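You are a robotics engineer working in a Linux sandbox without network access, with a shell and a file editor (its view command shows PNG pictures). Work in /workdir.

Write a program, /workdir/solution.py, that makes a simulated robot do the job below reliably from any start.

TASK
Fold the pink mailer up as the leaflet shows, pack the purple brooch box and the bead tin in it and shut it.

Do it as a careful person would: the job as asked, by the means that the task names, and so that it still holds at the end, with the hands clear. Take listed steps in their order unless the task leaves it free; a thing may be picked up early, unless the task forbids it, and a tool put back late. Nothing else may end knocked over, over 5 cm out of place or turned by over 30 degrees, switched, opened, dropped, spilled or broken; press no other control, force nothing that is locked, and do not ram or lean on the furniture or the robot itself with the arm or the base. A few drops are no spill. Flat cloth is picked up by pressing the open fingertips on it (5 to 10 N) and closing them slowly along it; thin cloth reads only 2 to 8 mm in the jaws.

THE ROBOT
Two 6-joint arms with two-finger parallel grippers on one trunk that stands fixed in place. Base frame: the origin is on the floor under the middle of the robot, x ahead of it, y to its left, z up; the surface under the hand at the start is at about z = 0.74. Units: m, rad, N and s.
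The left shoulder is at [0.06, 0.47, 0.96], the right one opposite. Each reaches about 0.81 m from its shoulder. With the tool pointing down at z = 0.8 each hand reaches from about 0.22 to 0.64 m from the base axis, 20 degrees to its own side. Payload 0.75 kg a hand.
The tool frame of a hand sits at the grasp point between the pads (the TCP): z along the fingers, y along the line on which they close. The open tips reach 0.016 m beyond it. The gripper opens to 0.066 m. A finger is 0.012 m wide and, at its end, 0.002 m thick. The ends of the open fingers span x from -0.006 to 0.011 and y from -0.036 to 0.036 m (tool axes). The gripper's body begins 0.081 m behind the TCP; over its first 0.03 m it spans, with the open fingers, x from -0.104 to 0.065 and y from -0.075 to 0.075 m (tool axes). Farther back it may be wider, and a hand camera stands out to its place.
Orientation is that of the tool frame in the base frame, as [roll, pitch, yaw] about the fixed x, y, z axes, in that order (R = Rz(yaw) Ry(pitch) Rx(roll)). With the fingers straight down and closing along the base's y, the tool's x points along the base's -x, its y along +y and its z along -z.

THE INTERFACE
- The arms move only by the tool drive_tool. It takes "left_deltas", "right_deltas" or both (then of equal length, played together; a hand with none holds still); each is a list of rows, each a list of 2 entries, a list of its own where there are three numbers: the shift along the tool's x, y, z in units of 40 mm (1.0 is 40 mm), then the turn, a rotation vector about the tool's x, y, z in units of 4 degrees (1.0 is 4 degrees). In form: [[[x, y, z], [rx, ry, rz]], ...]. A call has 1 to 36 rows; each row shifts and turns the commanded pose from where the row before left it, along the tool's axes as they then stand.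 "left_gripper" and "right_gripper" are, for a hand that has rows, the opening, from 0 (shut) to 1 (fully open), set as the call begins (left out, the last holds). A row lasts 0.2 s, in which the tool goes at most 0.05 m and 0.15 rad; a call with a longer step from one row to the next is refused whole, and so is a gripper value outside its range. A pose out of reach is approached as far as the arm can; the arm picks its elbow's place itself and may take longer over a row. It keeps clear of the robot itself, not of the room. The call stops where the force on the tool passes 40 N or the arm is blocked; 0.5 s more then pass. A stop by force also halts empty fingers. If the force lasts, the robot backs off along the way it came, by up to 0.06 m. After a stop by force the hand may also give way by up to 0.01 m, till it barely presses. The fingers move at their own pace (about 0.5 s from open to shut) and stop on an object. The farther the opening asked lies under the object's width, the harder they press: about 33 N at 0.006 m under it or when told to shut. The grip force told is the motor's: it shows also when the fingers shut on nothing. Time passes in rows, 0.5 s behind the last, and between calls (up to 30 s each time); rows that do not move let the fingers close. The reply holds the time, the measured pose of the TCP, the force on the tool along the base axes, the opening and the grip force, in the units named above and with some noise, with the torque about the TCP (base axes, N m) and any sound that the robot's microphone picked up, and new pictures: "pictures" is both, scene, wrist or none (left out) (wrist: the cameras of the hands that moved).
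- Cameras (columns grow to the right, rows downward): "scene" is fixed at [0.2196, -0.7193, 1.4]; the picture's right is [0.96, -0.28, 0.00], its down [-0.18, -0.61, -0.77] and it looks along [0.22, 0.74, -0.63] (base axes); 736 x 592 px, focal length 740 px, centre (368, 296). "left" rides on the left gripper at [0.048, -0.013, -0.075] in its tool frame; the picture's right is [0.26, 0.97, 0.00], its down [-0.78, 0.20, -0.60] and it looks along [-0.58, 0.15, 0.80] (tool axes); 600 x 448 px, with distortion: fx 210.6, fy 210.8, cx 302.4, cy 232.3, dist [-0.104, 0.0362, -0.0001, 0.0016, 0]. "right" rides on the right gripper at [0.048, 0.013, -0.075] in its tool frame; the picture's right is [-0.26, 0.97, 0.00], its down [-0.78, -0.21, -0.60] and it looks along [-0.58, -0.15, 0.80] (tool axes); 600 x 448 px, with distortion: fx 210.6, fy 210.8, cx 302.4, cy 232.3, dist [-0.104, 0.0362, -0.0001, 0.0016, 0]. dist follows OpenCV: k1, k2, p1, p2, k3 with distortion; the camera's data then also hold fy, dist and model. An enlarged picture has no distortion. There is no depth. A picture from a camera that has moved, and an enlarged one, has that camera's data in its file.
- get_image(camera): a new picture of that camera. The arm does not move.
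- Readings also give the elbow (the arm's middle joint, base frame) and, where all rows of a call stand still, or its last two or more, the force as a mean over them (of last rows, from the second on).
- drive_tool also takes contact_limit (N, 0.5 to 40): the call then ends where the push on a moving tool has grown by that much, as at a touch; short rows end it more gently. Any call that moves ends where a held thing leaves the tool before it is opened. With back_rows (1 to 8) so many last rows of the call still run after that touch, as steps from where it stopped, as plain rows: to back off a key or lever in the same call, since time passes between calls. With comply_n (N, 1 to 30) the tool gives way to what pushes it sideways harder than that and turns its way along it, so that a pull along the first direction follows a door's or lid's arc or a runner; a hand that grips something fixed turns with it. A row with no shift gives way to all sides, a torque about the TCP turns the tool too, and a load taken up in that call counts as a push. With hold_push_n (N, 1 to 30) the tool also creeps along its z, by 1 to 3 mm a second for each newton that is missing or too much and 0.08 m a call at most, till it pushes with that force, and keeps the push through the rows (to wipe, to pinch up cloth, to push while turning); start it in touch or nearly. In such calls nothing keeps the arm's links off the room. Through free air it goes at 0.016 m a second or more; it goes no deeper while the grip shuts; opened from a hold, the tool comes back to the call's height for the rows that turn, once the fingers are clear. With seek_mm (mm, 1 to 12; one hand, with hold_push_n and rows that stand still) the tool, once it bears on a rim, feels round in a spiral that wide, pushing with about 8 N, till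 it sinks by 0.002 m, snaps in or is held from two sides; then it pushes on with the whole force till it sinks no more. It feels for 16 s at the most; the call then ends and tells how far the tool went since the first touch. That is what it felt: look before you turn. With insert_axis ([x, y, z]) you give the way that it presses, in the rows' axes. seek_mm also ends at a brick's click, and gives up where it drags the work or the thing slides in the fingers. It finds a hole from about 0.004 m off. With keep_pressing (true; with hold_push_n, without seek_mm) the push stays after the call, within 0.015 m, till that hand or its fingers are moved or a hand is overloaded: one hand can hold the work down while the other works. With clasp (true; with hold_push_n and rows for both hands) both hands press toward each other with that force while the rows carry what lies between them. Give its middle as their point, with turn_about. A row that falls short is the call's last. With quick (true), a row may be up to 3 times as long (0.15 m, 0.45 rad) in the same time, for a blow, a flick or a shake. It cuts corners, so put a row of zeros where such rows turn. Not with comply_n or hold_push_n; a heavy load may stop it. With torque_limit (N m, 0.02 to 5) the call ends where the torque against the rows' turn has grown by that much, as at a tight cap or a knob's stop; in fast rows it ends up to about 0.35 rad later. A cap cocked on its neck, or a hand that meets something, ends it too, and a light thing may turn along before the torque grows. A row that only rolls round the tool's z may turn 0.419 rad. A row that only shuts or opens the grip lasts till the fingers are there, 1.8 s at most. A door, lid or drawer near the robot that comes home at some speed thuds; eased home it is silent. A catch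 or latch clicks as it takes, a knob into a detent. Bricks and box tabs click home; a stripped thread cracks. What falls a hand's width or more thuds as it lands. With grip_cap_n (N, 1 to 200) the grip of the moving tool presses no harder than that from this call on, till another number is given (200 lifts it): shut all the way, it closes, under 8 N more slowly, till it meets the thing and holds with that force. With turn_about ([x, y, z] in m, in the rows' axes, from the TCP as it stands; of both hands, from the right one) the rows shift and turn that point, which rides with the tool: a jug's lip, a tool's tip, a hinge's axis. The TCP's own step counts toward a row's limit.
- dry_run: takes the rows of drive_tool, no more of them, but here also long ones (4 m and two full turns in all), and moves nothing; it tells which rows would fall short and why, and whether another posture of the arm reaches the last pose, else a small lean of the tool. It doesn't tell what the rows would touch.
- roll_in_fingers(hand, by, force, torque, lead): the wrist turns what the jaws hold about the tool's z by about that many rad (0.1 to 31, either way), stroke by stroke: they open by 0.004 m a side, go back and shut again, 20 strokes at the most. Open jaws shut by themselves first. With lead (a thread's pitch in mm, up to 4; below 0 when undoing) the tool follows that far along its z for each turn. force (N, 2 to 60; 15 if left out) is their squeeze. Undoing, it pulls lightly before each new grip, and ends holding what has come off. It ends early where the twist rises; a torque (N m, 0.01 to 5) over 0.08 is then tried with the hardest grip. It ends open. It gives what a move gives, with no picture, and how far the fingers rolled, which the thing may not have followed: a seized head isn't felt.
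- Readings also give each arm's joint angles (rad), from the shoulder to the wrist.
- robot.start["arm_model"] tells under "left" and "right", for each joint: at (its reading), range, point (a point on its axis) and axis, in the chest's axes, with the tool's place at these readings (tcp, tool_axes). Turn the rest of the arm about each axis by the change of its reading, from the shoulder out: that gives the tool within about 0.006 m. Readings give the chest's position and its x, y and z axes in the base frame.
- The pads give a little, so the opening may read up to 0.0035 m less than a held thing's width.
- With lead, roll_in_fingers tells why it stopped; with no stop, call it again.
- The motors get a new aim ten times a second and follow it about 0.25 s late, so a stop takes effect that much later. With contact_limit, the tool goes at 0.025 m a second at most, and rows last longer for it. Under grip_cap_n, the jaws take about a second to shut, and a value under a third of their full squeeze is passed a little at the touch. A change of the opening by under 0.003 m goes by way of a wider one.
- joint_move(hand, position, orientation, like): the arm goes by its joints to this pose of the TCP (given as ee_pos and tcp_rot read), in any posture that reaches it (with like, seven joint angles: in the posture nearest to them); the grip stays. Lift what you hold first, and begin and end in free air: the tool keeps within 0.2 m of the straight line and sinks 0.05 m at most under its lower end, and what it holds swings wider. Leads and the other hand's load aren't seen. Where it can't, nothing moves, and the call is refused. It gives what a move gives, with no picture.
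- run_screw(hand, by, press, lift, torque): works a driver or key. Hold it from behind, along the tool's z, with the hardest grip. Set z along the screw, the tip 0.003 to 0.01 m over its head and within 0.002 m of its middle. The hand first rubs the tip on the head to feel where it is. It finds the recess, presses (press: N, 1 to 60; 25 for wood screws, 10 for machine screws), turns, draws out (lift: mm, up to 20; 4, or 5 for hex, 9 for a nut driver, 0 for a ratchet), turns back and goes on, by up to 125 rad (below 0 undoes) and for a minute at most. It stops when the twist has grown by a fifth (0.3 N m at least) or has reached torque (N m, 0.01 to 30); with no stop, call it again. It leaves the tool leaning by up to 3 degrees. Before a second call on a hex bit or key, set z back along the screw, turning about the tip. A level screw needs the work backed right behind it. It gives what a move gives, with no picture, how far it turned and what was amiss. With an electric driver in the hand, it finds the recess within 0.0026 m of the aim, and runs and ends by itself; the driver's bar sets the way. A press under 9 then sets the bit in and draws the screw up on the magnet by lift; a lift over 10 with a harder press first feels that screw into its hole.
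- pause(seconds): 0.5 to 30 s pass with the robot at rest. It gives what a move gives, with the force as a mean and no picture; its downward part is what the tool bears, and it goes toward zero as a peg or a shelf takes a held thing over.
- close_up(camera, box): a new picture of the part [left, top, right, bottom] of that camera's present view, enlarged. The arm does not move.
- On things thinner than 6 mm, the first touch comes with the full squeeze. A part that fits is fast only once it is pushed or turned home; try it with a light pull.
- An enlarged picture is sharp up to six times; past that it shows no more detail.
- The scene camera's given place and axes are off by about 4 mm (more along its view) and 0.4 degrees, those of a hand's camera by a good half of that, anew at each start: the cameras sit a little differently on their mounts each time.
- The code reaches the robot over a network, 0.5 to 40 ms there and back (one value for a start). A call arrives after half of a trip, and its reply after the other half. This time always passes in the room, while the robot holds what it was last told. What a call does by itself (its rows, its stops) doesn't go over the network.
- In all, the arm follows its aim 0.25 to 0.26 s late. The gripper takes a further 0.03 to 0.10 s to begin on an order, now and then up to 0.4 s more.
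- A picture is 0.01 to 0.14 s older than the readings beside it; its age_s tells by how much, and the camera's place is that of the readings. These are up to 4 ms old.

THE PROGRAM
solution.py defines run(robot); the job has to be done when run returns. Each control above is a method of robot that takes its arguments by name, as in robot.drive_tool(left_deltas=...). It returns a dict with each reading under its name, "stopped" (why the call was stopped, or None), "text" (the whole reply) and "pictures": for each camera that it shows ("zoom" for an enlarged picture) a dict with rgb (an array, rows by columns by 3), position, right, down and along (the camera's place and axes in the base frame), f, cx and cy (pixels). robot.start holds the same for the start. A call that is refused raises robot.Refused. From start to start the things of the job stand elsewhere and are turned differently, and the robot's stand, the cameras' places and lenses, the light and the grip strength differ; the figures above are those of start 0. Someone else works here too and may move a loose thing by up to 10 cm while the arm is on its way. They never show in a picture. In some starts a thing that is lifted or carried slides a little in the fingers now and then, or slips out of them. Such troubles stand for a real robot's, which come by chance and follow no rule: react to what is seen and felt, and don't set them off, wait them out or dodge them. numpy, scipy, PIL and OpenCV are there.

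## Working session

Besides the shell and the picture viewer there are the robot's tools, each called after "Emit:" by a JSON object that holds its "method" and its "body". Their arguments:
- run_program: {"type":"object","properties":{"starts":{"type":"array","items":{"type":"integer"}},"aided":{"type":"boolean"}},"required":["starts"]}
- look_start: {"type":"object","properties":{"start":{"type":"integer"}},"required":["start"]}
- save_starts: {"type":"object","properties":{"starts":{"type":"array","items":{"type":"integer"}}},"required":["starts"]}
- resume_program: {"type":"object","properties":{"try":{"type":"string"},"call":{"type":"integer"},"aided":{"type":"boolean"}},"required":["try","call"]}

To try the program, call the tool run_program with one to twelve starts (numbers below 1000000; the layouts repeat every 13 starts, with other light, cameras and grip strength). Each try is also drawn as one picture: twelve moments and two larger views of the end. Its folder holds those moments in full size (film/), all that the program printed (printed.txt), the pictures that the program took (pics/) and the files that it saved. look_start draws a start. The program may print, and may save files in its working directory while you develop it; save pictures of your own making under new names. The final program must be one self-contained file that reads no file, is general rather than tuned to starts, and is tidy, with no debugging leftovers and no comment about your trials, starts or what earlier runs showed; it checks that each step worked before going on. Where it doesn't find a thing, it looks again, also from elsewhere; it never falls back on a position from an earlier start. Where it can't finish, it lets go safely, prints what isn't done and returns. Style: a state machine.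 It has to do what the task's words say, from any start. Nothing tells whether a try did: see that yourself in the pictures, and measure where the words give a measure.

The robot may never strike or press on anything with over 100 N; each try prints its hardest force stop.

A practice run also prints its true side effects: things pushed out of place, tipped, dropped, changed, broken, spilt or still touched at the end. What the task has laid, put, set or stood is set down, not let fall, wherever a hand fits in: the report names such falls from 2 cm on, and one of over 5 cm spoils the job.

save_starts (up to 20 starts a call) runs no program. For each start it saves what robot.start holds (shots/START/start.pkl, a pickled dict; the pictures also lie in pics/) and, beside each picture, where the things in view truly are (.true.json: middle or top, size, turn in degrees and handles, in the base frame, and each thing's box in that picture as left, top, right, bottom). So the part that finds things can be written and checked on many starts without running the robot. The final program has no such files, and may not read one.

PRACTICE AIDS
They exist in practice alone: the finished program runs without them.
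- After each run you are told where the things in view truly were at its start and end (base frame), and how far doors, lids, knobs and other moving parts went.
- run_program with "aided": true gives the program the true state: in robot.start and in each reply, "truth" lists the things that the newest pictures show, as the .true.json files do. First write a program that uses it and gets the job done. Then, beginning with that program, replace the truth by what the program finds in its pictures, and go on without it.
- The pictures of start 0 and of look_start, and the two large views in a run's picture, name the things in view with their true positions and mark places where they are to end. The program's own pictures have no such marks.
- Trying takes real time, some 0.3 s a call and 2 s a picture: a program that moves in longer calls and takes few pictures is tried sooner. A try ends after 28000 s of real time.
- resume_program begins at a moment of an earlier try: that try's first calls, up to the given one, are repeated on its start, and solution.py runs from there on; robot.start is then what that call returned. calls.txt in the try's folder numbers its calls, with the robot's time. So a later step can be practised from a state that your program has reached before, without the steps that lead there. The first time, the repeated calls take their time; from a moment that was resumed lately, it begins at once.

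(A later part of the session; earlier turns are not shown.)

Emit:
{"method": "run_program", "body": {"starts": [8,15,4,23,20], "aided": true}}

```text
start 8: the program ran to its end; ended at 373 s after 259 calls; force stops 0; side effects: none; picture: runs/080_start8/film.png
truly, at the start (base frame, m): pink mailer middle [0.348, 0.129, 0.741], turned -94.0 degrees; purple brooch box middle [0.313, 0.414, 0.749], turned -3.0 degrees; pink mailer inside top [0.352, 0.128, 0.743], turned -94.0 degrees; bead tin middle [0.401, -0.297, 0.748], turned 77.0 degrees; pink mailer right wall top middle [0.337, -0.034, 0.741], turned to 0.0 degrees (shut 90.0, open 0.0); pink mailer right outer wall middle [0.339, 0.0, 0.741], turned to 0.0 degrees (shut 90.0, open 0.0); pink mailer right inner wall middle [0.335, -0.067, 0.741], turned to 0.0 degrees (shut 90.0, open 0.0); pink mailer left back ear middle [0.446, 0.245, 0.741], turned to 0.0 degrees (shut 90.0, open 0.0); pink mailer right back ear middle [0.43, 0.001, 0.741], turned to 0.0 degrees (shut 90.0, open 0.0); pink mailer left inner wall middle [0.36, 0.324, 0.741], turned to 0.0 degrees (shut 90.0, open 0.0); pink mailer left wall top middle [0.358, 0.291, 0.741], turned to 0.0 degrees (shut 90.0, open 0.0); pink mailer right front ear middle [0.249, 0.012, 0.741], turned to -0.0 degrees (shut 90.0, open 0.0); pink mailer left lid wing middle [0.538, 0.226, 0.741], turned to 0.0 degrees (shut 90.0, open 0.0); pink mailer left outer wall middle [0.356, 0.257, 0.741], turned to 0.0 degrees (shut 90.0, open 0.0); pink mailer back wall middle [0.44, 0.123, 0.741], turned to -0.0 degrees (shut 90.0, open 0.0); pink mailer right lid wing middle [0.524, 0.007, 0.741], turned to 0.0 degrees (shut 90.0,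 open 0.0)
truly, at the end (base frame, m): pink mailer middle [0.295, 0.023, 0.742], turned -82.0 degrees; purple brooch box middle [0.41, 0.486, 0.749], turned -1.0 degrees; pink mailer inside top [0.299, 0.023, 0.743], turned -82.0 degrees; bead tin middle [0.399, -0.401, 0.748], turned 180.0 degrees; pink mailer left lid wing middle [0.463, 0.156, 0.742], turned to 0.0 degrees (shut 90.0, open 0.0); pink mailer right lid wing middle [0.492, -0.062, 0.742], turned to 0.7 degrees (shut 90.0, open 0.0); pink mailer lid middle [0.476, 0.047, 0.741], turned to 0.0 degrees (shut 90.0, open 0.0); pink mailer tuck flap middle [0.562, 0.058, 0.742], turned to 0.3 degrees (shut 90.0, open 0.0); pink mailer left back ear middle [0.369, 0.156, 0.742], turned to 0.1 degrees (shut 90.0, open 0.0); pink mailer right back ear middle [0.402, -0.087, 0.742], turned to 0.2 degrees (shut 90.0, open 0.0); pink mailer back wall middle [0.387, 0.035, 0.742], turned to -0.0 degrees (shut 90.0, open 0.0); pink mailer left outer wall middle [0.278, 0.15, 0.742], turned to 0.0 degrees (shut 90.0, open 0.0); pink mailer left wall top middle [0.274, 0.184, 0.742], turned to -0.1 degrees (shut 90.0, open 0.0); pink mailer left inner wall middle [0.269, 0.217, 0.742], turned to 0.1 degrees (shut 90.0, open 0.0); pink mailer right outer wall middle [0.313, -0.105, 0.742], turned to 0.1 degrees (shut 90.0, open 0.0); pink mailer right wall top middle [0.317, -0.139, 0.742], turned to -0.1 degrees (shut 90.0, open 0.0)
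truly, parts that move: pink mailer right wall top turns from 90 (shut) to 0 (open) degrees: 0 at the start, -0.1 to 0 on the way, -0.1 at the end; pink mailer right outer wall turns from 90 (shut) to 0 (open) degrees: 0 at the start, -0.1 to 0.9 on the way, 0.1 at the end; pink mailer right inner wall turns from 90 (shut) to 0 (open) degrees: 0 at the start, 0 to 0.1 on the way, 0 at the end; pink mailer left back ear turns from 90 (shut) to 0 (open) degrees: 0 at the start, 0 to 0.1 on the way, 0.1 at the end; pink mailer right back ear turns from 90 (shut) to 0 (open) degrees: 0 at the start, 0 to 0.2 on the way, 0.2 at the end; pink mailer left inner wall turns from 90 (shut) to 0 (open) degrees: 0 at the start, 0 to 0.3 on the way, 0.1 at the end; pink mailer left wall top turns from 90 (shut) to 0 (open) degrees: 0 at the start, -0.1 to 0.1 on the way, -0.1 at the end; pink mailer right front ear turns from 90 (shut) to 0 (open) degrees: -0 at the start, -0 to 0.3 on the way, 0.3 at the end
Trying to move the things clear of the blank: stopped in row 10 (right hand): the held thing left the tool; the commanded pose is now the measured one.

start 15: the program ran to its end; ended at 305 s after 221 calls; force stops 0; side effects: none; picture: runs/080_start15/film.png
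truly, at the start (base frame, m): pink mailer middle [0.326, -0.003, 0.741], turned -96.0 degrees; purple brooch box middle [0.48, 0.297, 0.749], turned 43.0 degrees; pink mailer inside top [0.33, -0.004, 0.743], turned -96.0 degrees; bead tin middle [0.533, -0.305, 0.748], turned 106.0 degrees; pink mailer left outer wall middle [0.339, 0.125, 0.741], turned to 0.0 degrees (shut 90.0, open 0.0); pink mailer left wall top middle [0.342, 0.159, 0.741], turned to 0.0 degrees (shut 90.0, open 0.0); pink mailer right inner wall middle [0.306, -0.198, 0.741], turned to 0.0 degrees (shut 90.0, open 0.0); pink mailer right wall top middle [0.309, -0.165, 0.741], turned to 0.0 degrees (shut 90.0, open 0.0); pink mailer right back ear middle [0.403, -0.134, 0.741], turned to 0.0 degrees (shut 90.0, open 0.0); pink mailer left inner wall middle [0.346, 0.192, 0.741], turned to 0.0 degrees (shut 90.0, open 0.0); pink mailer left front ear middle [0.248, 0.128, 0.741], turned to -0.0 degrees (shut 90.0, open 0.0); pink mailer right outer wall middle [0.312, -0.132, 0.741], turned to 0.0 degrees (shut 90.0, open 0.0); pink mailer left back ear middle [0.428, 0.109, 0.741], turned to 0.0 degrees (shut 90.0, open 0.0); pink mailer front wall middle [0.234, 0.006, 0.741], turned to 0.0 degrees (shut 90.0, open 0.0); pink mailer right lid wing middle [0.497, -0.131, 0.741], turned to 0.0 degrees (shut 90.0, open 0.0); pink mailer back wall middle [0.417, -0.013, 0.741], turned to -0.0 degrees (shut 90.0, open 0.0)
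truly, at the end (base frame, m): pink mailer middle [0.294, 0.022, 0.742], turned -84.0 degrees; purple brooch box middle [0.395, 0.397, 0.749], turned 1.0 degrees; pink mailer inside top [0.298, 0.022, 0.743], turned -84.0 degrees; bead tin middle [0.402, -0.397, 0.748], turned -179.0 degrees; pink mailer left lid wing middle [0.465, 0.149, 0.742], turned to 0.1 degrees (shut 90.0, open 0.0); pink mailer right lid wing middle [0.488, -0.069, 0.742], turned to 0.7 degrees (shut 90.0, open 0.0); pink mailer lid middle [0.476, 0.04, 0.742], turned to 0.0 degrees (shut 90.0, open 0.0); pink mailer tuck flap middle [0.562, 0.049, 0.742], turned to 0.4 degrees (shut 90.0, open 0.0); pink mailer left back ear middle [0.372, 0.153, 0.742], turned to 0.1 degrees (shut 90.0, open 0.0); pink mailer right back ear middle [0.397, -0.091, 0.742], turned to 0.1 degrees (shut 90.0, open 0.0); pink mailer back wall middle [0.386, 0.031, 0.742], turned to -0.0 degrees (shut 90.0, open 0.0); pink mailer left outer wall middle [0.281, 0.15, 0.742], turned to 0.0 degrees (shut 90.0, open 0.0); pink mailer left wall top middle [0.277, 0.184, 0.742], turned to -0.1 degrees (shut 90.0, open 0.0); pink mailer right outer wall middle [0.307, -0.107, 0.742], turned to 0.0 degrees (shut 90.0, open 0.0); pink mailer left inner wall middle [0.274, 0.217, 0.742], turned to 0.1 degrees (shut 90.0, open 0.0); pink mailer right wall top middle [0.311, -0.14, 0.742], turned to -0.1 degrees (shut 90.0, open 0.0)
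truly, parts that move: pink mailer left outer wall turns from 90 (shut) to 0 (open) degrees: 0 at the start, 0 to 0.1 on the way, 0 at the end; pink mailer left wall top turns from 90 (shut) to 0 (open) degrees: 0 at the start, -0.1 to 0 on the way, -0.1 at the end; pink mailer right inner wall turns from 90 (shut) to 0 (open) degrees: 0 at the start, 0 to 0.1 on the way, 0.1 at the end; pink mailer right wall top turns from 90 (shut) to 0 (open) degrees: 0 at the start, -0.1 to 0 on the way, -0.1 at the end; pink mailer right back ear turns from 90 (shut) to 0 (open) degrees: 0 at the start, 0 to 0.1 on the way, 0.1 at the end; pink mailer left inner wall turns from 90 (shut) to 0 (open) degrees: 0 at the start, 0 to 0.1 on the way, 0.1 at the end; pink mailer left front ear turns from 90 (shut) to 0 (open) degrees: -0 at the start, -0 to 0.2 on the way, 0.2 at the end; pink mailer right outer wall turns from 90 (shut) to 0 (open) degrees: 0 at the start, 0 to 0.8 on the way, 0 at the end

start 4: the program ran to its end; ended at 318 s after 231 calls; force stops 1, the hardest at 40 N; side effects: none; picture: runs/080_start4/film.png
truly, at the start (base frame, m): pink mailer middle [0.295, 0.099, 0.741], turned -100.0 degrees; purple brooch box middle [0.475, 0.299, 0.749], turned -45.0 degrees; pink mailer inside top [0.299, 0.098, 0.743], turned -100.0 degrees; bead tin middle [0.43, -0.227, 0.748], turned 126.0 degrees; pink mailer right back ear middle [0.364, -0.037, 0.741], turned to 0.0 degrees (shut 90.0, open 0.0); pink mailer right outer wall middle [0.274, -0.028, 0.741], turned to 0.0 degrees (shut 90.0, open 0.0); pink mailer right wall top middle [0.268, -0.062, 0.741], turned to 0.0 degrees (shut 90.0, open 0.0); pink mailer left back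 ear middle [0.405, 0.204, 0.741], turned to 0.0 degrees (shut 90.0, open 0.0); pink mailer right inner wall middle [0.262, -0.094, 0.741], turned to 0.0 degrees (shut 90.0, open 0.0); pink mailer right lid wing middle [0.458, -0.04, 0.741], turned to 0.0 degrees (shut 90.0, open 0.0); pink mailer left inner wall middle [0.328, 0.292, 0.741], turned to 0.0 degrees (shut 90.0, open 0.0); pink mailer left lid wing middle [0.495, 0.176, 0.741], turned to 0.0 degrees (shut 90.0, open 0.0); pink mailer left wall top middle [0.323, 0.259, 0.741], turned to 0.0 degrees (shut 90.0, open 0.0); pink mailer back wall middle [0.386, 0.083, 0.741], turned to -0.0 degrees (shut 90.0, open 0.0); pink mailer left outer wall middle [0.317, 0.226, 0.741], turned to 0.0 degrees (shut 90.0, open 0.0); pink mailer lid middle [0.475, 0.068, 0.741], turned to -0.0 degrees (shut 90.0, open 0.0)
truly, at the end (base frame, m): pink mailer middle [0.288, 0.017, 0.742], turned -81.0 degrees; purple brooch box middle [0.404, 0.438, 0.749], turned 1.0 degrees; pink mailer inside top [0.292, 0.018, 0.743], turned -81.0 degrees; bead tin middle [0.402, -0.397, 0.748], turned 1.0 degrees; pink mailer left lid wing middle [0.453, 0.153, 0.742], turned to 0.2 degrees (shut 90.0, open 0.0); pink mailer right lid wing middle [0.487, -0.064, 0.742], turned to 0.8 degrees (shut 90.0, open 0.0); pink mailer lid middle [0.469, 0.045, 0.741], turned to 0.0 degrees (shut 90.0, open 0.0); pink mailer tuck flap middle [0.555, 0.058, 0.742], turned to 0.6 degrees (shut 90.0, open 0.0); pink mailer left back ear middle [0.36, 0.152, 0.742], turned to 0.2 degrees (shut 90.0, open 0.0); pink mailer right back ear middle [0.397, -0.09, 0.742], turned to 0.2 degrees (shut 90.0, open 0.0); pink mailer back wall middle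 [0.38, 0.031, 0.742], turned to -0.0 degrees (shut 90.0, open 0.0); pink mailer left outer wall middle [0.269, 0.144, 0.742], turned to 0.0 degrees (shut 90.0, open 0.0); pink mailer left wall top middle [0.264, 0.178, 0.742], turned to -0.0 degrees (shut 90.0, open 0.0); pink mailer left inner wall middle [0.259, 0.211, 0.742], turned to 0.1 degrees (shut 90.0, open 0.0); pink mailer right outer wall middle [0.308, -0.111, 0.742], turned to 0.0 degrees (shut 90.0, open 0.0); pink mailer right wall top middle [0.313, -0.144, 0.742], turned to -0.1 degrees (shut 90.0, open 0.0)
truly, parts that move: pink mailer right back ear turns from 90 (shut) to 0 (open) degrees: 0 at the start, 0 to 0.2 on the way, 0.2 at the end; pink mailer right outer wall turns from 90 (shut) to 0 (open) degrees: 0 at the start, 0 to 0.8 on the way, 0 at the end; pink mailer right wall top turns from 90 (shut) to 0 (open) degrees: 0 at the start, -0.1 to 0 on the way, -0.1 at the end; pink mailer left back ear turns from 90 (shut) to 0 (open) degrees: 0 at the start, 0 to 0.2 on the way, 0.2 at the end; pink mailer right inner wall turns from 90 (shut) to 0 (open) degrees: 0 at the start, 0 to 0 on the way, -0 at the end; pink mailer right lid wing turns from 90 (shut) to 0 (open) degrees: 0 at the start, 0 to 0.8 on the way, 0.8 at the end; pink mailer left inner wall turns from 90 (shut) to 0 (open) degrees: 0 at the start, 0 to 0.1 on the way, 0.1 at the end; pink mailer left lid wing turns from 90 (shut) to 0 (open) degrees: 0 at the start, -0.1 to 13.6 on the way, 0.2 at the end

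start 23: the program ran to its end; ended at 301 s after 215 calls; force stops 1, the hardest at 40 N; side effects: none; picture: runs/080_start23/film.png
truly, at the start (base frame, m): pink mailer middle [0.345, 0.169, 0.741], turned -97.0 degrees; purple brooch box middle [0.458, 0.47, 0.749], turned 156.0 degrees; pink mailer inside top [0.349, 0.168, 0.743], turned -97.0 degrees; bead tin middle [0.489, -0.223, 0.748], turned 153.0 degrees; pink mailer right inner wall middle [0.322, -0.026, 0.741], turned to 0.0 degrees (shut 90.0, open 0.0); pink mailer right wall top middle [0.326, 0.007, 0.741], turned to 0.0 degrees (shut 90.0, open 0.0); pink mailer right outer wall middle [0.33, 0.04, 0.741], turned to 0.0 degrees (shut 90.0, open 0.0); pink mailer right back ear middle [0.421, 0.037, 0.741], turned to 0.0 degrees (shut 90.0, open 0.0); pink mailer right front ear middle [0.241, 0.058, 0.741], turned to -0.0 degrees (shut 90.0, open 0.0); pink mailer left outer wall middle [0.36, 0.297, 0.741], turned to 0.0 degrees (shut 90.0, open 0.0); pink mailer left wall top middle [0.364, 0.33, 0.741], turned to 0.0 degrees (shut 90.0, open 0.0); pink mailer right lid wing middle [0.515, 0.039, 0.741], turned to 0.0 degrees (shut 90.0, open 0.0); pink mailer left inner wall middle [0.368, 0.363, 0.741], turned to 0.0 degrees (shut 90.0, open 0.0); pink mailer left back ear middle [0.449, 0.28, 0.741], turned to 0.0 degrees (shut 90.0, open 0.0); pink mailer left front ear middle [0.269, 0.301, 0.741], turned to -0.0 degrees (shut 90.0, open 0.0); pink mailer back wall middle [0.437, 0.158, 0.741], turned to -0.0 degrees (shut 90.0, open 0.0)
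truly, at the end (base frame, m): pink mailer middle [0.296, 0.027, 0.742], turned -84.0 degrees; purple brooch box middle [0.458, 0.47, 0.749], turned 156.0 degrees; pink mailer inside top [0.3, 0.027, 0.743], turned -84.0 degrees; bead tin middle [0.4, -0.394, 0.748], turned -1.0 degrees; pink mailer left lid wing middle [0.467, 0.155, 0.742], turned to 0.1 degrees (shut 90.0, open 0.0); pink mailer right lid wing middle [0.49, -0.063, 0.742], turned to 1.0 degrees (shut 90.0, open 0.0); pink mailer lid middle [0.477, 0.046, 0.741], turned to 0.0 degrees (shut 90.0, open 0.0); pink mailer tuck flap middle [0.563, 0.055, 0.742], turned to 0.4 degrees (shut 90.0, open 0.0); pink mailer left back ear middle [0.373, 0.158, 0.742], turned to 0.1 degrees (shut 90.0, open 0.0); pink mailer right back ear middle [0.398, -0.085, 0.742], turned to 0.3 degrees (shut 90.0, open 0.0); pink mailer back wall middle [0.387, 0.037, 0.742], turned to -0.0 degrees (shut 90.0, open 0.0); pink mailer left outer wall middle [0.282, 0.155, 0.742], turned to 0.0 degrees (shut 90.0, open 0.0); pink mailer left wall top middle [0.279, 0.189, 0.742], turned to -0.1 degrees (shut 90.0, open 0.0); pink mailer left inner wall middle [0.275, 0.222, 0.742], turned to 0.1 degrees (shut 90.0, open 0.0); pink mailer right outer wall middle [0.309, -0.101, 0.742], turned to 0.0 degrees (shut 90.0, open 0.0); pink mailer right wall top middle [0.312, -0.135, 0.742], turned to -0.0 degrees (shut 90.0, open 0.0)
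truly, parts that move: pink mailer right inner wall turns from 90 (shut) to 0 (open) degrees: 0 at the start, 0 to 0 on the way, -0 at the end; pink mailer right wall top turns from 90 (shut) to 0 (open) degrees: 0 at the start, 0 to 0 on the way, -0 at the end; pink mailer right outer wall turns from 90 (shut) to 0 (open) degrees: 0 at the start, 0 to 0.9 on the way, 0 at the end; pink mailer right back ear turns from 90 (shut) to 0 (open) degrees: 0 at the start, 0 to 0.3 on the way, 0.3 at the end; pink mailer right front ear turns from 90 (shut) to 0 (open) degrees: -0 at the start, -0 to -0 on the way, 0 at the end; pink mailer left outer wall turns from 90 (shut) to 0 (open) degrees: 0 at the start, 0 to 0.1 on the way, 0 at the end; pink mailer left wall top turns from 90 (shut) to 0 (open) degrees: 0 at the start, -0.4 to 0 on the way, -0.1 at the end; pink mailer right lid wing turns from 90 (shut) to 0 (open) degrees: 0 at the start, 0 to 1.1 on the way, 1 at the end

start 20: the program ran to its end; ended at 300 s after 214 calls; force stops 1, the hardest at 40 N; side effects: none; picture: runs/080_start20/film.png
truly, at the start (base frame, m): pink mailer middle [0.296, 0.024, 0.741], turned -61.0 degrees; purple brooch box middle [0.365, 0.389, 0.749], turned 16.0 degrees; pink mailer inside top [0.299, 0.026, 0.743], turned -61.0 degrees; bead tin middle [0.531, -0.259, 0.748], turned 104.0 degrees; pink mailer right outer wall middle [0.359, -0.089, 0.741], turned to 0.0 degrees (shut 90.0, open 0.0); pink mailer right wall top middle [0.375, -0.118, 0.741], turned to 0.0 degrees (shut 90.0, open 0.0); pink mailer right front ear middle [0.276, -0.127, 0.741], turned to -0.0 degrees (shut 90.0, open 0.0); pink mailer right inner wall middle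 [0.391, -0.147, 0.741], turned to 0.0 degrees (shut 90.0, open 0.0); pink mailer right back ear middle [0.435, -0.039, 0.741], turned to 0.0 degrees (shut 90.0, open 0.0); pink mailer front wall middle [0.216, -0.021, 0.741], turned to 0.0 degrees (shut 90.0, open 0.0); pink mailer back wall middle [0.376, 0.069, 0.741], turned to -0.0 degrees (shut 90.0, open 0.0); pink mailer right lid wing middle [0.51, 0.017, 0.741], turned to 0.0 degrees (shut 90.0, open 0.0); pink mailer lid middle [0.455, 0.113, 0.741], turned to -0.0 degrees (shut 90.0, open 0.0); pink mailer left back ear middle [0.316, 0.175, 0.741], turned to 0.0 degrees (shut 90.0, open 0.0); pink mailer left outer wall middle [0.233, 0.137, 0.741], turned to 0.0 degrees (shut 90.0, open 0.0); pink mailer left wall top middle [0.217, 0.166, 0.741], turned to 0.0 degrees (shut 90.0, open 0.0)
truly, at the end (base frame, m): pink mailer middle [0.301, 0.019, 0.742], turned -86.0 degrees; purple brooch box middle [0.365, 0.389, 0.749], turned 16.0 degrees; pink mailer inside top [0.305, 0.019, 0.743], turned -86.0 degrees; bead tin middle [0.4, -0.399, 0.748], turned -180.0 degrees; pink mailer left lid wing middle [0.476, 0.141, 0.742], turned to 0.1 degrees (shut 90.0, open 0.0); pink mailer right lid wing middle [0.492, -0.077, 0.742], turned to 0.9 degrees (shut 90.0, open 0.0); pink mailer lid middle [0.483, 0.032, 0.742], turned to 0.0 degrees (shut 90.0, open 0.0); pink mailer tuck flap middle [0.569, 0.038, 0.742], turned to 0.4 degrees (shut 90.0, open 0.0); pink mailer left back ear middle [0.382, 0.147, 0.742], turned to 0.1 degrees (shut 90.0, open 0.0); pink mailer right back ear middle [0.4, -0.097, 0.742], turned to 0.2 degrees (shut 90.0, open 0.0); pink mailer back wall middle [0.393, 0.025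, 0.742], turned to -0.0 degrees (shut 90.0, open 0.0); pink mailer left outer wall middle [0.291, 0.147, 0.742], turned to 0.0 degrees (shut 90.0, open 0.0); pink mailer left wall top middle [0.289, 0.181, 0.742], turned to 0.0 degrees (shut 90.0, open 0.0); pink mailer left inner wall middle [0.286, 0.214, 0.742], turned to 0.0 degrees (shut 90.0, open 0.0); pink mailer right outer wall middle [0.31, -0.11, 0.742], turned to 0.0 degrees (shut 90.0, open 0.0); pink mailer right wall top middle [0.313, -0.144, 0.742], turned to -0.1 degrees (shut 90.0, open 0.0)
truly, parts that move: pink mailer right outer wall turns from 90 (shut) to 0 (open) degrees: 0 at the start, 0 to 0.7 on the way, 0 at the end; pink mailer right wall top turns from 90 (shut) to 0 (open) degrees: 0 at the start, -0.1 to 0 on the way, -0.1 at the end; pink mailer right front ear turns from 90 (shut) to 0 (open) degrees: -0 at the start, -0 to -0 on the way, 0 at the end; pink mailer right inner wall turns from 90 (shut) to 0 (open) degrees: 0 at the start, 0 to 0.1 on the way, 0.1 at the end; pink mailer right back ear turns from 90 (shut) to 0 (open) degrees: 0 at the start, 0 to 0.2 on the way, 0.2 at the end; pink mailer front wall turns from 90 (shut) to 0 (open) degrees: 0 at the start, 0 to 0.2 on the way, 0.2 at the end; pink mailer back wall turns from 90 (shut) to 0 (open) degrees: -0 at the start, -0 to 5.3 on the way, -0 at the end; pink mailer right lid wing turns from 90 (shut) to 0 (open) degrees: 0 at the start, 0 to 0.9 on the way, 0.9 at the end
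```

```bash
cd /workdir; grep -h "^T " runs/080_start*/out.txt; wc -l src/*.py; cat dev/e4.py
```

```text
T far=1 N=7 out=8 lean=14 step=9 down=5.5 | lift=22 edge r-0.5 t-3.0 z0.1 top r-3.3 t-5.1 z22.0 bw=5 l=4 llw=4
T far=1 N=5 out=8 lean=14 step=9 down=4 | lift=28 edge r1.1 t-2.0 z0.2 top r-1.7 t-4.1 z27.3 bw=6 l=5 llw=4
T far=1 N=10 out=8 lean=14 step=9 down=5.5 | lift=26 edge r1.1 t-3.9 z0.3 top r-1.9 t-7.1 z25.7 bw=5 l=6 llw=5
T far=1 N=7 out=8 lean=5 step=9 down=5.5 | lift=1 edge r0.8 t-2.8 z-0.1 top r-27.8 t11.1 z23.7 bw=0 l=-0 llw=1
T far=1 N=7 out=0 lean=5 step=9 down=5.5 | lift=22 edge r1.6 t-4.1 z-0.6 top r-1.3 t-5.8 z22.4 bw=5 l=4 llw=3
T far=1 N=7 out=14 lean=14 step=9 down=5.5 | lift=27 edge r1.1 t-3.3 z0.0 top r-1.8 t-6.2 z26.6 bw=6 l=5 llw=5
T far=1 N=7 out=8 lean=14 step=25 down=5.5 | lift=25 edge r0.7 t-3.4 z0.1 top r-2.3 t-6.3 z23.2 bw=5 l=4 llw=4
T far=1 N=7 out=8 lean=14 step=9 down=2.5 | lift=26 edge r0.4 t-3.5 z0.5 top r-1.7 t-5.7 z25.3 bw=5 l=5 llw=4
T far=1 N=7 out=8 lean=14 step=9 down=9 | lift=24 edge r0.8 t-3.8 z-0.0 top r-1.7 t-6.8 z23.2 bw=5 l=4 llw=4
T far=1 N=5 out=2 lean=4 step=9 down=4 | lift=1 edge r1.5 t-2.6 z0.2 top r-21.2 t6.7 z25.2 bw=0 l=-0 llw=1
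T far=1 N=10 out=2 lean=4 step=25 down=5.5 | lift=0 edge r1.3 t-2.4 z-0.1 top r-41.1 t15.2 z24.1 bw=0 l=-0 llw=1
T far=1 N=7 out=-4 lean=4 step=9 down=5.5 | lift=0 edge r-18.4 t3.1 z-1.0 top r-30.6 t6.5 z20.9 bw=-0 l=0 llw=0
T far=1 N=7 out=8 lean=14 step=9 down=5.5 | lift=25 edge r1.2 t-3.3 z0.0 top r-1.8 t-6.1 z24.9 bw=5 l=5 llw=4
T far=1 N=7 out=2 lean=0 step=25 down=5.5 | lift=26 edge r1.1 t-3.0 z-0.6 top r-1.0 t-4.5 z25.4 bw=6 l=5 llw=4
T far=0 N=8 out=13 lean=0 step=9 down=5.5 | lift=12 edge r-2.5 t-1.1 z0.1 top r-4.0 t-1.1 z10.5 bw=-0 l=0 llw=13
T far=0 N=11 out=13 lean=0 step=9 down=5.5 | lift=12 edge r-3.3 t-0.8 z0.2 top r-5.4 t-0.0 z11.3 bw=-0 l=0 llw=13
T far=0 N=8 out=3 lean=0 step=9 down=5.5 | lift=11 edge r-1.1 t0.0 z0.2 top r-2.3 t0.4 z10.6 bw=-0 l=0 llw=12
T far=0 N=8 out=24 lean=0 step=9 down=5.5 | lift=1 edge r-2.1 t-2.1 z0.2 top r-21.9 t-11.7 z17.6 bw=-0 l=0 llw=1
T far=0 N=8 out=13 lean=0 step=20 down=9 | lift=13 edge r-1.7 t0.4 z-0.1 top r-3.6 t-1.3 z11.2 bw=-0 l=0 llw=14
T far=0 N=11 out=3 lean=0 step=20 down=5.5 | lift=10 edge r-2.2 t-0.9 z0.0 top r-3.3 t-0.3 z9.2 bw=-0 l=0 llw=10
T far=1 N=7 out=8 lean=14 step=9 down=5.5 | lift=20 edge r0.2 t-4.4 z0.8 top r-2.0 t-7.3 z20.8 bw=4 l=3 llw=3
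T far=1 N=5 out=8 lean=14 step=9 down=4 | lift=23 edge r0.0 t-3.4 z0.5 top r-1.9 t-5.7 z23.2 bw=5 l=4 llw=3
T far=1 N=10 out=8 lean=14 step=9 down=5.5 | lift=23 edge r0.2 t-5.1 z0.5 top r-2.3 t-7.8 z23.6 bw=4 l=5 llw=4
T far=1 N=7 out=8 lean=5 step=9 down=5.5 | lift=1 edge r0.3 t-2.6 z0.7 top r-30.7 t11.2 z25.0 bw=0 l=-0 llw=1
T far=1 N=7 out=0 lean=5 step=9 down=5.5 | lift=22 edge r0.3 t-3.1 z-0.2 top r-3.2 t-6.7 z21.8 bw=4 l=4 llw=3
T far=1 N=7 out=14 lean=14 step=9 down=5.5 | lift=25 edge r0.6 t-3.0 z0.7 top r-2.2 t-6.6 z24.9 bw=5 l=5 llw=4
T far=1 N=7 out=8 lean=14 step=25 down=5.5 | lift=23 edge r0.2 t-3.0 z0.5 top r-1.9 t-6.5 z23.5 bw=5 l=4 llw=4
T far=1 N=7 out=8 lean=14 step=9 down=2.5 | lift=24 edge r0.1 t-3.3 z0.7 top r-1.5 t-4.4 z24.6 bw=5 l=5 llw=4
T far=1 N=7 out=8 lean=14 step=9 down=9 | lift=23 edge r0.8 t-3.3 z0.2 top r-0.7 t-7.8 z22.8 bw=5 l=4 llw=4
T far=1 N=5 out=2 lean=4 step=9 down=4 | lift=0 edge r1.6 t-2.7 z0.3 top r-21.2 t7.4 z24.8 bw=0 l=-0 llw=1
T far=1 N=10 out=2 lean=4 step=25 down=5.5 | lift=23 edge r0.9 t-4.4 z0.5 top r-2.2 t-7.8 z23.2 bw=4 l=5 llw=4
T far=1 N=7 out=-4 lean=4 step=9 down=5.5 | lift=0 edge r-14.0 t1.4 z-0.3 top r-32.2 t8.1 z20.6 bw=-0 l=0 llw=0
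T far=1 N=7 out=8 lean=14 step=9 down=5.5 | lift=23 edge r-0.0 t-5.0 z0.1 top r-1.8 t-7.0 z23.6 bw=5 l=4 llw=4
T far=1 N=7 out=2 lean=0 step=25 down=5.5 | lift=24 edge r0.6 t-2.8 z-0.2 top r-1.6 t-5.6 z24.0 bw=5 l=4 llw=3
T far=0 N=8 out=13 lean=0 step=9 down=5.5 | lift=12 edge r-3.8 t-0.7 z0.5 top r-4.6 t-0.9 z11.4 bw=-0 l=0 llw=13
T far=0 N=11 out=13 lean=0 step=9 down=5.5 | lift=9 edge r-0.4 t1.0 z0.3 top r-1.4 t2.2 z9.3 bw=-0 l=0 llw=10
T far=0 N=8 out=3 lean=0 step=9 down=5.5 | lift=9 edge r-1.5 t-0.0 z0.3 top r-2.4 t0.5 z8.9 bw=-0 l=0 llw=9
T far=0 N=8 out=24 lean=0 step=9 down=5.5 | lift=0 edge r-1.9 t-0.8 z0.3 top r-22.7 t-12.8 z16.2 bw=-0 l=0 llw=0
T far=0 (8, 13, 0, 20, 9) trouble stopped in row 5 (left hand): the force on the tool passed i
T far=0 N=11 out=3 lean=0 step=20 down=5.5 | lift=9 edge r-1.9 t0.6 z0.5 top r-3.1 t1.5 z9.0 bw=-0 l=0 llw=9
T far=1 (7, 8, 14, 9, 5.5) trouble stopped in row 3 (right hand): the force on the tool passed 
T far=1 N=5 out=8 lean=14 step=9 down=4 | lift=24 edge r-3.9 t-1.1 z0.7 top r-5.3 t-3.5 z24.0 bw=5 l=4 llw=3
T far=1 N=10 out=8 lean=14 step=9 down=5.5 | lift=24 edge r-3.1 t-2.6 z0.6 top r-5.8 t-6.0 z24.1 bw=5 l=5 llw=4
T far=1 N=7 out=8 lean=5 step=9 down=5.5 | lift=22 edge r-2.5 t-1.0 z0.4 top r-4.8 t-4.4 z22.7 bw=5 l=4 llw=2
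T far=1 N=7 out=0 lean=5 step=9 down=5.5 | lift=0 edge r-2.1 t-1.7 z-0.4 top r-29.7 t6.8 z19.5 bw=0 l=-0 llw=0
T far=1 N=7 out=14 lean=14 step=9 down=5.5 | lift=23 edge r-2.2 t-1.8 z0.6 top r-4.6 t-5.5 z23.1 bw=5 l=4 llw=3
T far=1 N=7 out=8 lean=14 step=25 down=5.5 | lift=22 edge r-2.0 t-1.8 z0.3 top r-4.8 t-6.5 z21.6 bw=5 l=4 llw=3
T far=1 N=7 out=8 lean=14 step=9 down=2.5 | lift=26 edge r-3.2 t-0.4 z0.7 top r-5.3 t-2.7 z25.6 bw=5 l=5 llw=3
T far=1 N=7 out=8 lean=14 step=9 down=9 | lift=23 edge r-1.5 t-2.5 z0.3 top r-3.8 t-5.1 z22.8 bw=5 l=4 llw=4
T far=1 N=5 out=2 lean=4 step=9 down=4 | lift=0 edge r-2.7 t-0.2 z-0.5 top r-20.9 t7.3 z23.7 bw=0 l=-0 llw=1
T far=1 N=10 out=2 lean=4 step=25 down=5.5 | lift=24 edge r-1.9 t-2.4 z-0.0 top r-4.5 t-5.0 z24.4 bw=5 l=5 llw=3
T far=1 N=7 out=-4 lean=4 step=9 down=5.5 | lift=0 edge r-14.7 t2.3 z-0.6 top r-29.6 t7.3 z21.8 bw=0 l=-0 llw=0
T far=1 N=7 out=8 lean=14 step=9 down=5.5 | lift=23 edge r-2.1 t-2.4 z0.6 top r-4.9 t-5.7 z23.9 bw=5 l=4 llw=4
T far=1 N=7 out=2 lean=0 step=25 down=5.5 | lift=22 edge r-2.3 t-3.0 z-0.0 top r-4.3 t-5.4 z21.8 bw=5 l=4 llw=2
T far=0 N=8 out=13 lean=0 step=9 down=5.5 | lift=11 edge r-2.5 t-0.2 z0.1 top r-3.3 t-0.3 z10.1 bw=-0 l=0 llw=12
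T far=0 N=11 out=13 lean=0 step=9 down=5.5 | lift=12 edge r-2.5 t0.8 z0.4 top r-4.4 t1.9 z12.2 bw=-0 l=0 llw=13
T far=0 N=8 out=3 lean=0 step=9 down=5.5 | lift=10 edge r0.2 t1.7 z0.1 top r-0.7 t1.8 z10.4 bw=-0 l=0 llw=11
T far=0 N=8 out=24 lean=0 step=9 down=5.5 | lift=0 edge r-0.0 t1.3 z0.6 top r-22.4 t-8.6 z18.4 bw=-0 l=0 llw=0
T far=0 N=8 out=13 lean=0 step=20 down=9 | lift=9 edge r4.0 t1.6 z0.2 top r-1.1 t0.2 z9.0 bw=-0 l=0 llw=9
T far=0 N=11 out=3 lean=0 step=20 down=5.5 | lift=8 edge r-0.5 t1.3 z0.2 top r-1.9 t2.9 z7.8 bw=-0 l=0 llw=8
T far=1 N=7 out=8 lean=14 step=9 down=5.5 | lift=21 edge r-0.8 t-5.3 z0.7 top r-2.8 t-9.5 z21.6 bw=4 l=4 llw=4
T far=1 N=5 out=8 lean=14 step=9 down=4 | lift=23 edge r0.3 t-3.7 z0.8 top r-1.4 t-6.3 z23.7 bw=5 l=4 llw=4
T far=1 N=10 out=8 lean=14 step=9 down=5.5 | lift=24 edge r-0.6 t-5.3 z0.6 top r-3.2 t-9.0 z24.6 bw=4 l=5 llw=5
T far=1 N=7 out=8 lean=5 step=9 down=5.5 | lift=23 edge r-0.3 t-3.4 z0.6 top r-2.2 t-6.7 z23.2 bw=5 l=4 llw=4
T far=1 N=7 out=0 lean=5 step=9 down=5.5 | lift=0 edge r-12.4 t-1.2 z0.7 top r-31.6 t7.2 z22.7 bw=0 l=-0 llw=-0
T far=1 N=7 out=14 lean=14 step=9 down=5.5 | lift=0 edge r-0.1 t-3.3 z0.6 top r-30.1 t8.7 z25.5 bw=0 l=-0 llw=1
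T far=1 N=7 out=8 lean=14 step=25 down=5.5 | lift=23 edge r0.2 t-2.8 z0.7 top r-2.1 t-7.1 z23.5 bw=5 l=4 llw=4
T far=1 N=7 out=8 lean=14 step=9 down=2.5 | lift=26 edge r-0.0 t-3.8 z0.7 top r-2.0 t-5.7 z26.3 bw=5 l=5 llw=5
T far=1 N=7 out=8 lean=14 step=9 down=9 | lift=23 edge r0.2 t-3.2 z0.5 top r-2.0 t-6.8 z23.8 bw=5 l=4 llw=4
T far=1 N=5 out=2 lean=4 step=9 down=4 | lift=0 edge r1.1 t-3.3 z0.9 top r-22.8 t4.1 z24.0 bw=0 l=-0 llw=1
T far=1 (10, 2, 4, 25, 5.5) trouble stopped in row 3 (right hand): the force on the tool passed 
T far=1 N=7 out=-4 lean=4 step=9 down=5.5 | lift=0 edge r-16.2 t1.7 z-0.0 top r-29.3 t4.2 z20.3 bw=-0 l=0 llw=0
T far=1 N=7 out=8 lean=14 step=9 down=5.5 | lift=23 edge r0.3 t-3.1 z0.4 top r-1.8 t-6.0 z23.2 bw=5 l=4 llw=4
T far=1 N=7 out=2 lean=0 step=25 down=5.5 | lift=23 edge r0.7 t-1.0 z-0.2 top r-2.5 t-4.7 z24.0 bw=5 l=4 llw=2
T far=0 N=8 out=13 lean=0 step=9 down=5.5 | lift=13 edge r-3.8 t0.2 z0.5 top r-5.0 t0.0 z12.3 bw=-0 l=0 llw=14
T far=0 N=11 out=13 lean=0 step=9 down=5.5 | lift=10 edge r-0.7 t-2.8 z0.2 top r-2.1 t-0.5 z11.0 bw=-0 l=0 llw=11
T far=0 N=8 out=3 lean=0 step=9 down=5.5 | lift=10 edge r-2.4 t-1.9 z0.4 top r-2.8 t-1.7 z10.5 bw=-0 l=0 llw=11
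T far=0 N=8 out=24 lean=0 step=9 down=5.5 | lift=0 edge r-2.7 t-1.7 z0.5 top r-20.8 t-8.9 z19.8 bw=-0 l=0 llw=0
T far=0 N=8 out=13 lean=0 step=20 down=9 | lift=1 edge r5.7 t-2.1 z0.1 top r-21.2 t-9.3 z18.1 bw=-0 l=0 llw=1
T far=0 N=11 out=3 lean=0 step=20 down=5.5 | lift=10 edge r-1.6 t-1.3 z0.2 top r-3.2 t1.0 z9.2 bw=-0 l=0 llw=10
T far=1 N=7 out=8 lean=14 step=9 down=5.5 | lift=1 edge r-0.4 t-3.5 z0.7 top r-30.2 t12.4 z25.2 bw=0 l=-0 llw=1
T far=1 N=5 out=8 lean=14 step=9 down=4 | lift=20 edge r-0.2 t-2.5 z0.6 top r-2.3 t-6.3 z20.8 bw=4 l=3 llw=3
T far=1 N=10 out=8 lean=14 step=9 down=5.5 | lift=22 edge r0.2 t-4.0 z0.7 top r-2.9 t-8.9 z23.3 bw=4 l=5 llw=4
T far=1 N=7 out=8 lean=5 step=9 down=5.5 | lift=0 edge r1.1 t-2.6 z0.7 top r-29.4 t10.1 z23.3 bw=-0 l=0 llw=1
T far=1 N=7 out=0 lean=5 step=9 down=5.5 | lift=23 edge r1.0 t-4.7 z0.6 top r-1.7 t-7.2 z23.8 bw=5 l=4 llw=4
T far=1 N=7 out=14 lean=14 step=9 down=5.5 | lift=22 edge r1.4 t-2.3 z1.1 top r-1.0 t-7.2 z22.8 bw=5 l=4 llw=4
T far=1 N=7 out=8 lean=14 step=25 down=5.5 | lift=22 edge r0.7 t-2.2 z0.7 top r-1.2 t-7.6 z23.3 bw=5 l=4 llw=4
T far=1 N=7 out=8 lean=14 step=9 down=2.5 | lift=24 edge r0.5 t-2.9 z0.5 top r-1.4 t-6.2 z24.5 bw=5 l=4 llw=4
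T far=1 N=7 out=8 lean=14 step=9 down=9 | lift=22 edge r0.3 t-3.8 z0.1 top r-1.1 t-7.7 z23.0 bw=5 l=4 llw=4
T far=1 N=5 out=2 lean=4 step=9 down=4 | lift=1 edge r2.3 t-2.7 z0.1 top r-21.6 t4.7 z23.1 bw=-0 l=0 llw=1
T far=1 N=10 out=2 lean=4 step=25 down=5.5 | lift=24 edge r1.6 t-2.3 z0.1 top r-1.8 t-7.5 z24.8 bw=5 l=5 llw=4
T far=1 N=7 out=-4 lean=4 step=9 down=5.5 | lift=0 edge r-19.4 t3.3 z0.3 top r-30.2 t5.7 z21.4 bw=-0 l=0 llw=0
T far=1 N=7 out=8 lean=14 step=9 down=5.5 | lift=23 edge r0.8 t-3.3 z0.4 top r-1.7 t-6.7 z24.4 bw=5 l=4 llw=4
T far=1 N=7 out=2 lean=0 step=25 down=5.5 | lift=23 edge r0.9 t-2.8 z0.0 top r-1.2 t-7.0 z23.3 bw=5 l=4 llw=3
T far=0 N=8 out=13 lean=0 step=9 down=5.5 | lift=10 edge r-4.9 t-6.5 z0.5 top r-5.4 t-6.4 z10.1 bw=-0 l=0 llw=11
T far=0 N=11 out=13 lean=0 step=9 down=5.5 | lift=9 edge r-0.6 t-4.0 z0.7 top r-1.9 t-2.1 z9.5 bw=-0 l=0 llw=9
T far=0 N=8 out=3 lean=0 step=9 down=5.5 | lift=9 edge r-2.3 t-3.4 z0.1 top r-2.9 t-2.7 z9.3 bw=-0 l=0 llw=10
T far=0 N=8 out=24 lean=0 step=9 down=5.5 | lift=9 edge r0.2 t-2.8 z0.4 top r-0.4 t-1.7 z9.8 bw=-0 l=0 llw=10
T far=0 N=8 out=13 lean=0 step=20 down=9 | lift=0 edge r-1.1 t-4.3 z-0.5 top r-19.8 t-12.4 z16.8 bw=-0 l=0 llw=0
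T far=0 N=11 out=3 lean=0 step=20 down=5.5 | lift=8 edge r-0.7 t-5.3 z-0.1 top r-2.0 t-2.6 z8.5 bw=-0 l=0 llw=8
  107 src/p0_head.py
  268 src/p1_arms.py
   68 src/p2_mailer.py
  296 src/p3_sight.py
   95 src/p4_moves.py
  113 src/p5_looks.py
  502 src/p6_steps.py
  149 src/p7_machine.py
 1598 total
from dev import *
class E4(Dev):
    notes=False
    def truth(s):
        rb=s.arms.robot; rb.get_image(camera='scene'); m=rb.T.get('pink mailer'); A=true_angles(rb.T,s.arms.frame)
        return (s.D@tpose(m) if m else None),A
    def trial(s,far,N,outl,lean,step,down):
        arms=s.arms
        if far: edge,way,cam,top=np.array([-110,227.9,0]),unit((-0.318,0.948,0)),None,9
        else: edge,way,top=np.array([-139.5,198,0]),-U,15
        axes=tool(way*sin(outl)+leaning(LEFT,lean,-18),-np.cross(way,Z)) if far else tool(way*sin(outl)+Z,-V)
        tip=finger(axes,way)
        def on_arc(a,o=0):
            P=folded({"back":a})["back"] if far else folded({("wing",LEFT):a})["wing",LEFT]
            return at(apply(P,edge+o*way+level*Z),axes,tip)
        pose=at(edge+7*way+25*Z,axes,tip)
        if gap(pose,arms.wanted(LEFT))[1]>25: s.travel({LEFT:pose},grip={LEFT:OPEN})
        level=s.land(LEFT,(edge+7*way)[:2],axes,1.5,tip)-0.3
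        s.work(LEFT,on_arc(0,-1),-min(N+1,9)*way-down*Z,bracing=0.4,step=2,stay=2)
        e0=s.tip(LEFT,tip)-edge
        s.work(LEFT,on_arc(top),-N*way,bracing=0.4,step=step,stay=5)
        e1=s.tip(LEFT,tip)-edge; F,A=s.truth(); t=np.cross(way,Z)
        lift=(A.get('bw',np.nan)*2.9+A.get('l',0)*1.8+A.get('llw',0)*.4) if far else A.get('llw',np.nan)*.93
        out(f"T far={far} N={N} out={outl} lean={lean} step={step} down={down} | lift={lift:.0f} edge r{e0@way:.1f} t{e0@t:.1f} z{e0[2]-level:.1f} top r{e1@way:.1f} t{e1@t:.1f} z{e1[2]-level:.1f} "+' '.join(f'{k}={A[k]:.0f}' for k in('bw','l','llw') if k in A))
        s.work(LEFT,on_arc(top,12),NO_PUSH)
        if F is not None:
            held=arms.frame@arms.wanted(RIGHT); x,y,a=coordinates(F); arms.frame=on_table(x,y,a)
    def raise_back(s):
        FAR=[(N,o,l,st,d) for N,o,l,st,d in [(7,8,14,9,5.5),(5,8,14,9,4),(10,8,14,9,5.5),(7,8,5,9,5.5),(7,0,5,9,5.5),(7,14,14,9,5.5),(7,8,14,25,5.5),(7,8,14,9,2.5),(7,8,14,9,9),(5,2,4,9,4),(10,2,4,25,5.5),(7,-4,4,9,5.5),(7,8,14,9,5.5),(7,2,0,25,5.5)]]
        SIDE=[(8,13,0,9,5.5),(11,13,0,9,5.5),(8,3,0,9,5.5),(8,24,0,9,5.5),(8,13,0,20,9),(11,3,0,20,5.5)]
        for far,L in(1,FAR),(0,SIDE):
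            held=False
            for p in L:
                try:
                    if not held:
                        s.hold(RIGHT,(-14,-26),leaning(RIGHT,24),17,entry=(0,0,25)) if far else s.hold(RIGHT,(60,198),leaning(RIGHT,35)); held=True
                    s.trial(far,*p)
                except Trouble as t:
                    out(f'T far={far} {p} trouble {str(t)[:60]}')
                    if 'reach' not in str(t) and 'joint' not in str(t): s.release(); held=False
            s.rise(*SIDES,height=60)
        raise KeyboardInterrupt
```

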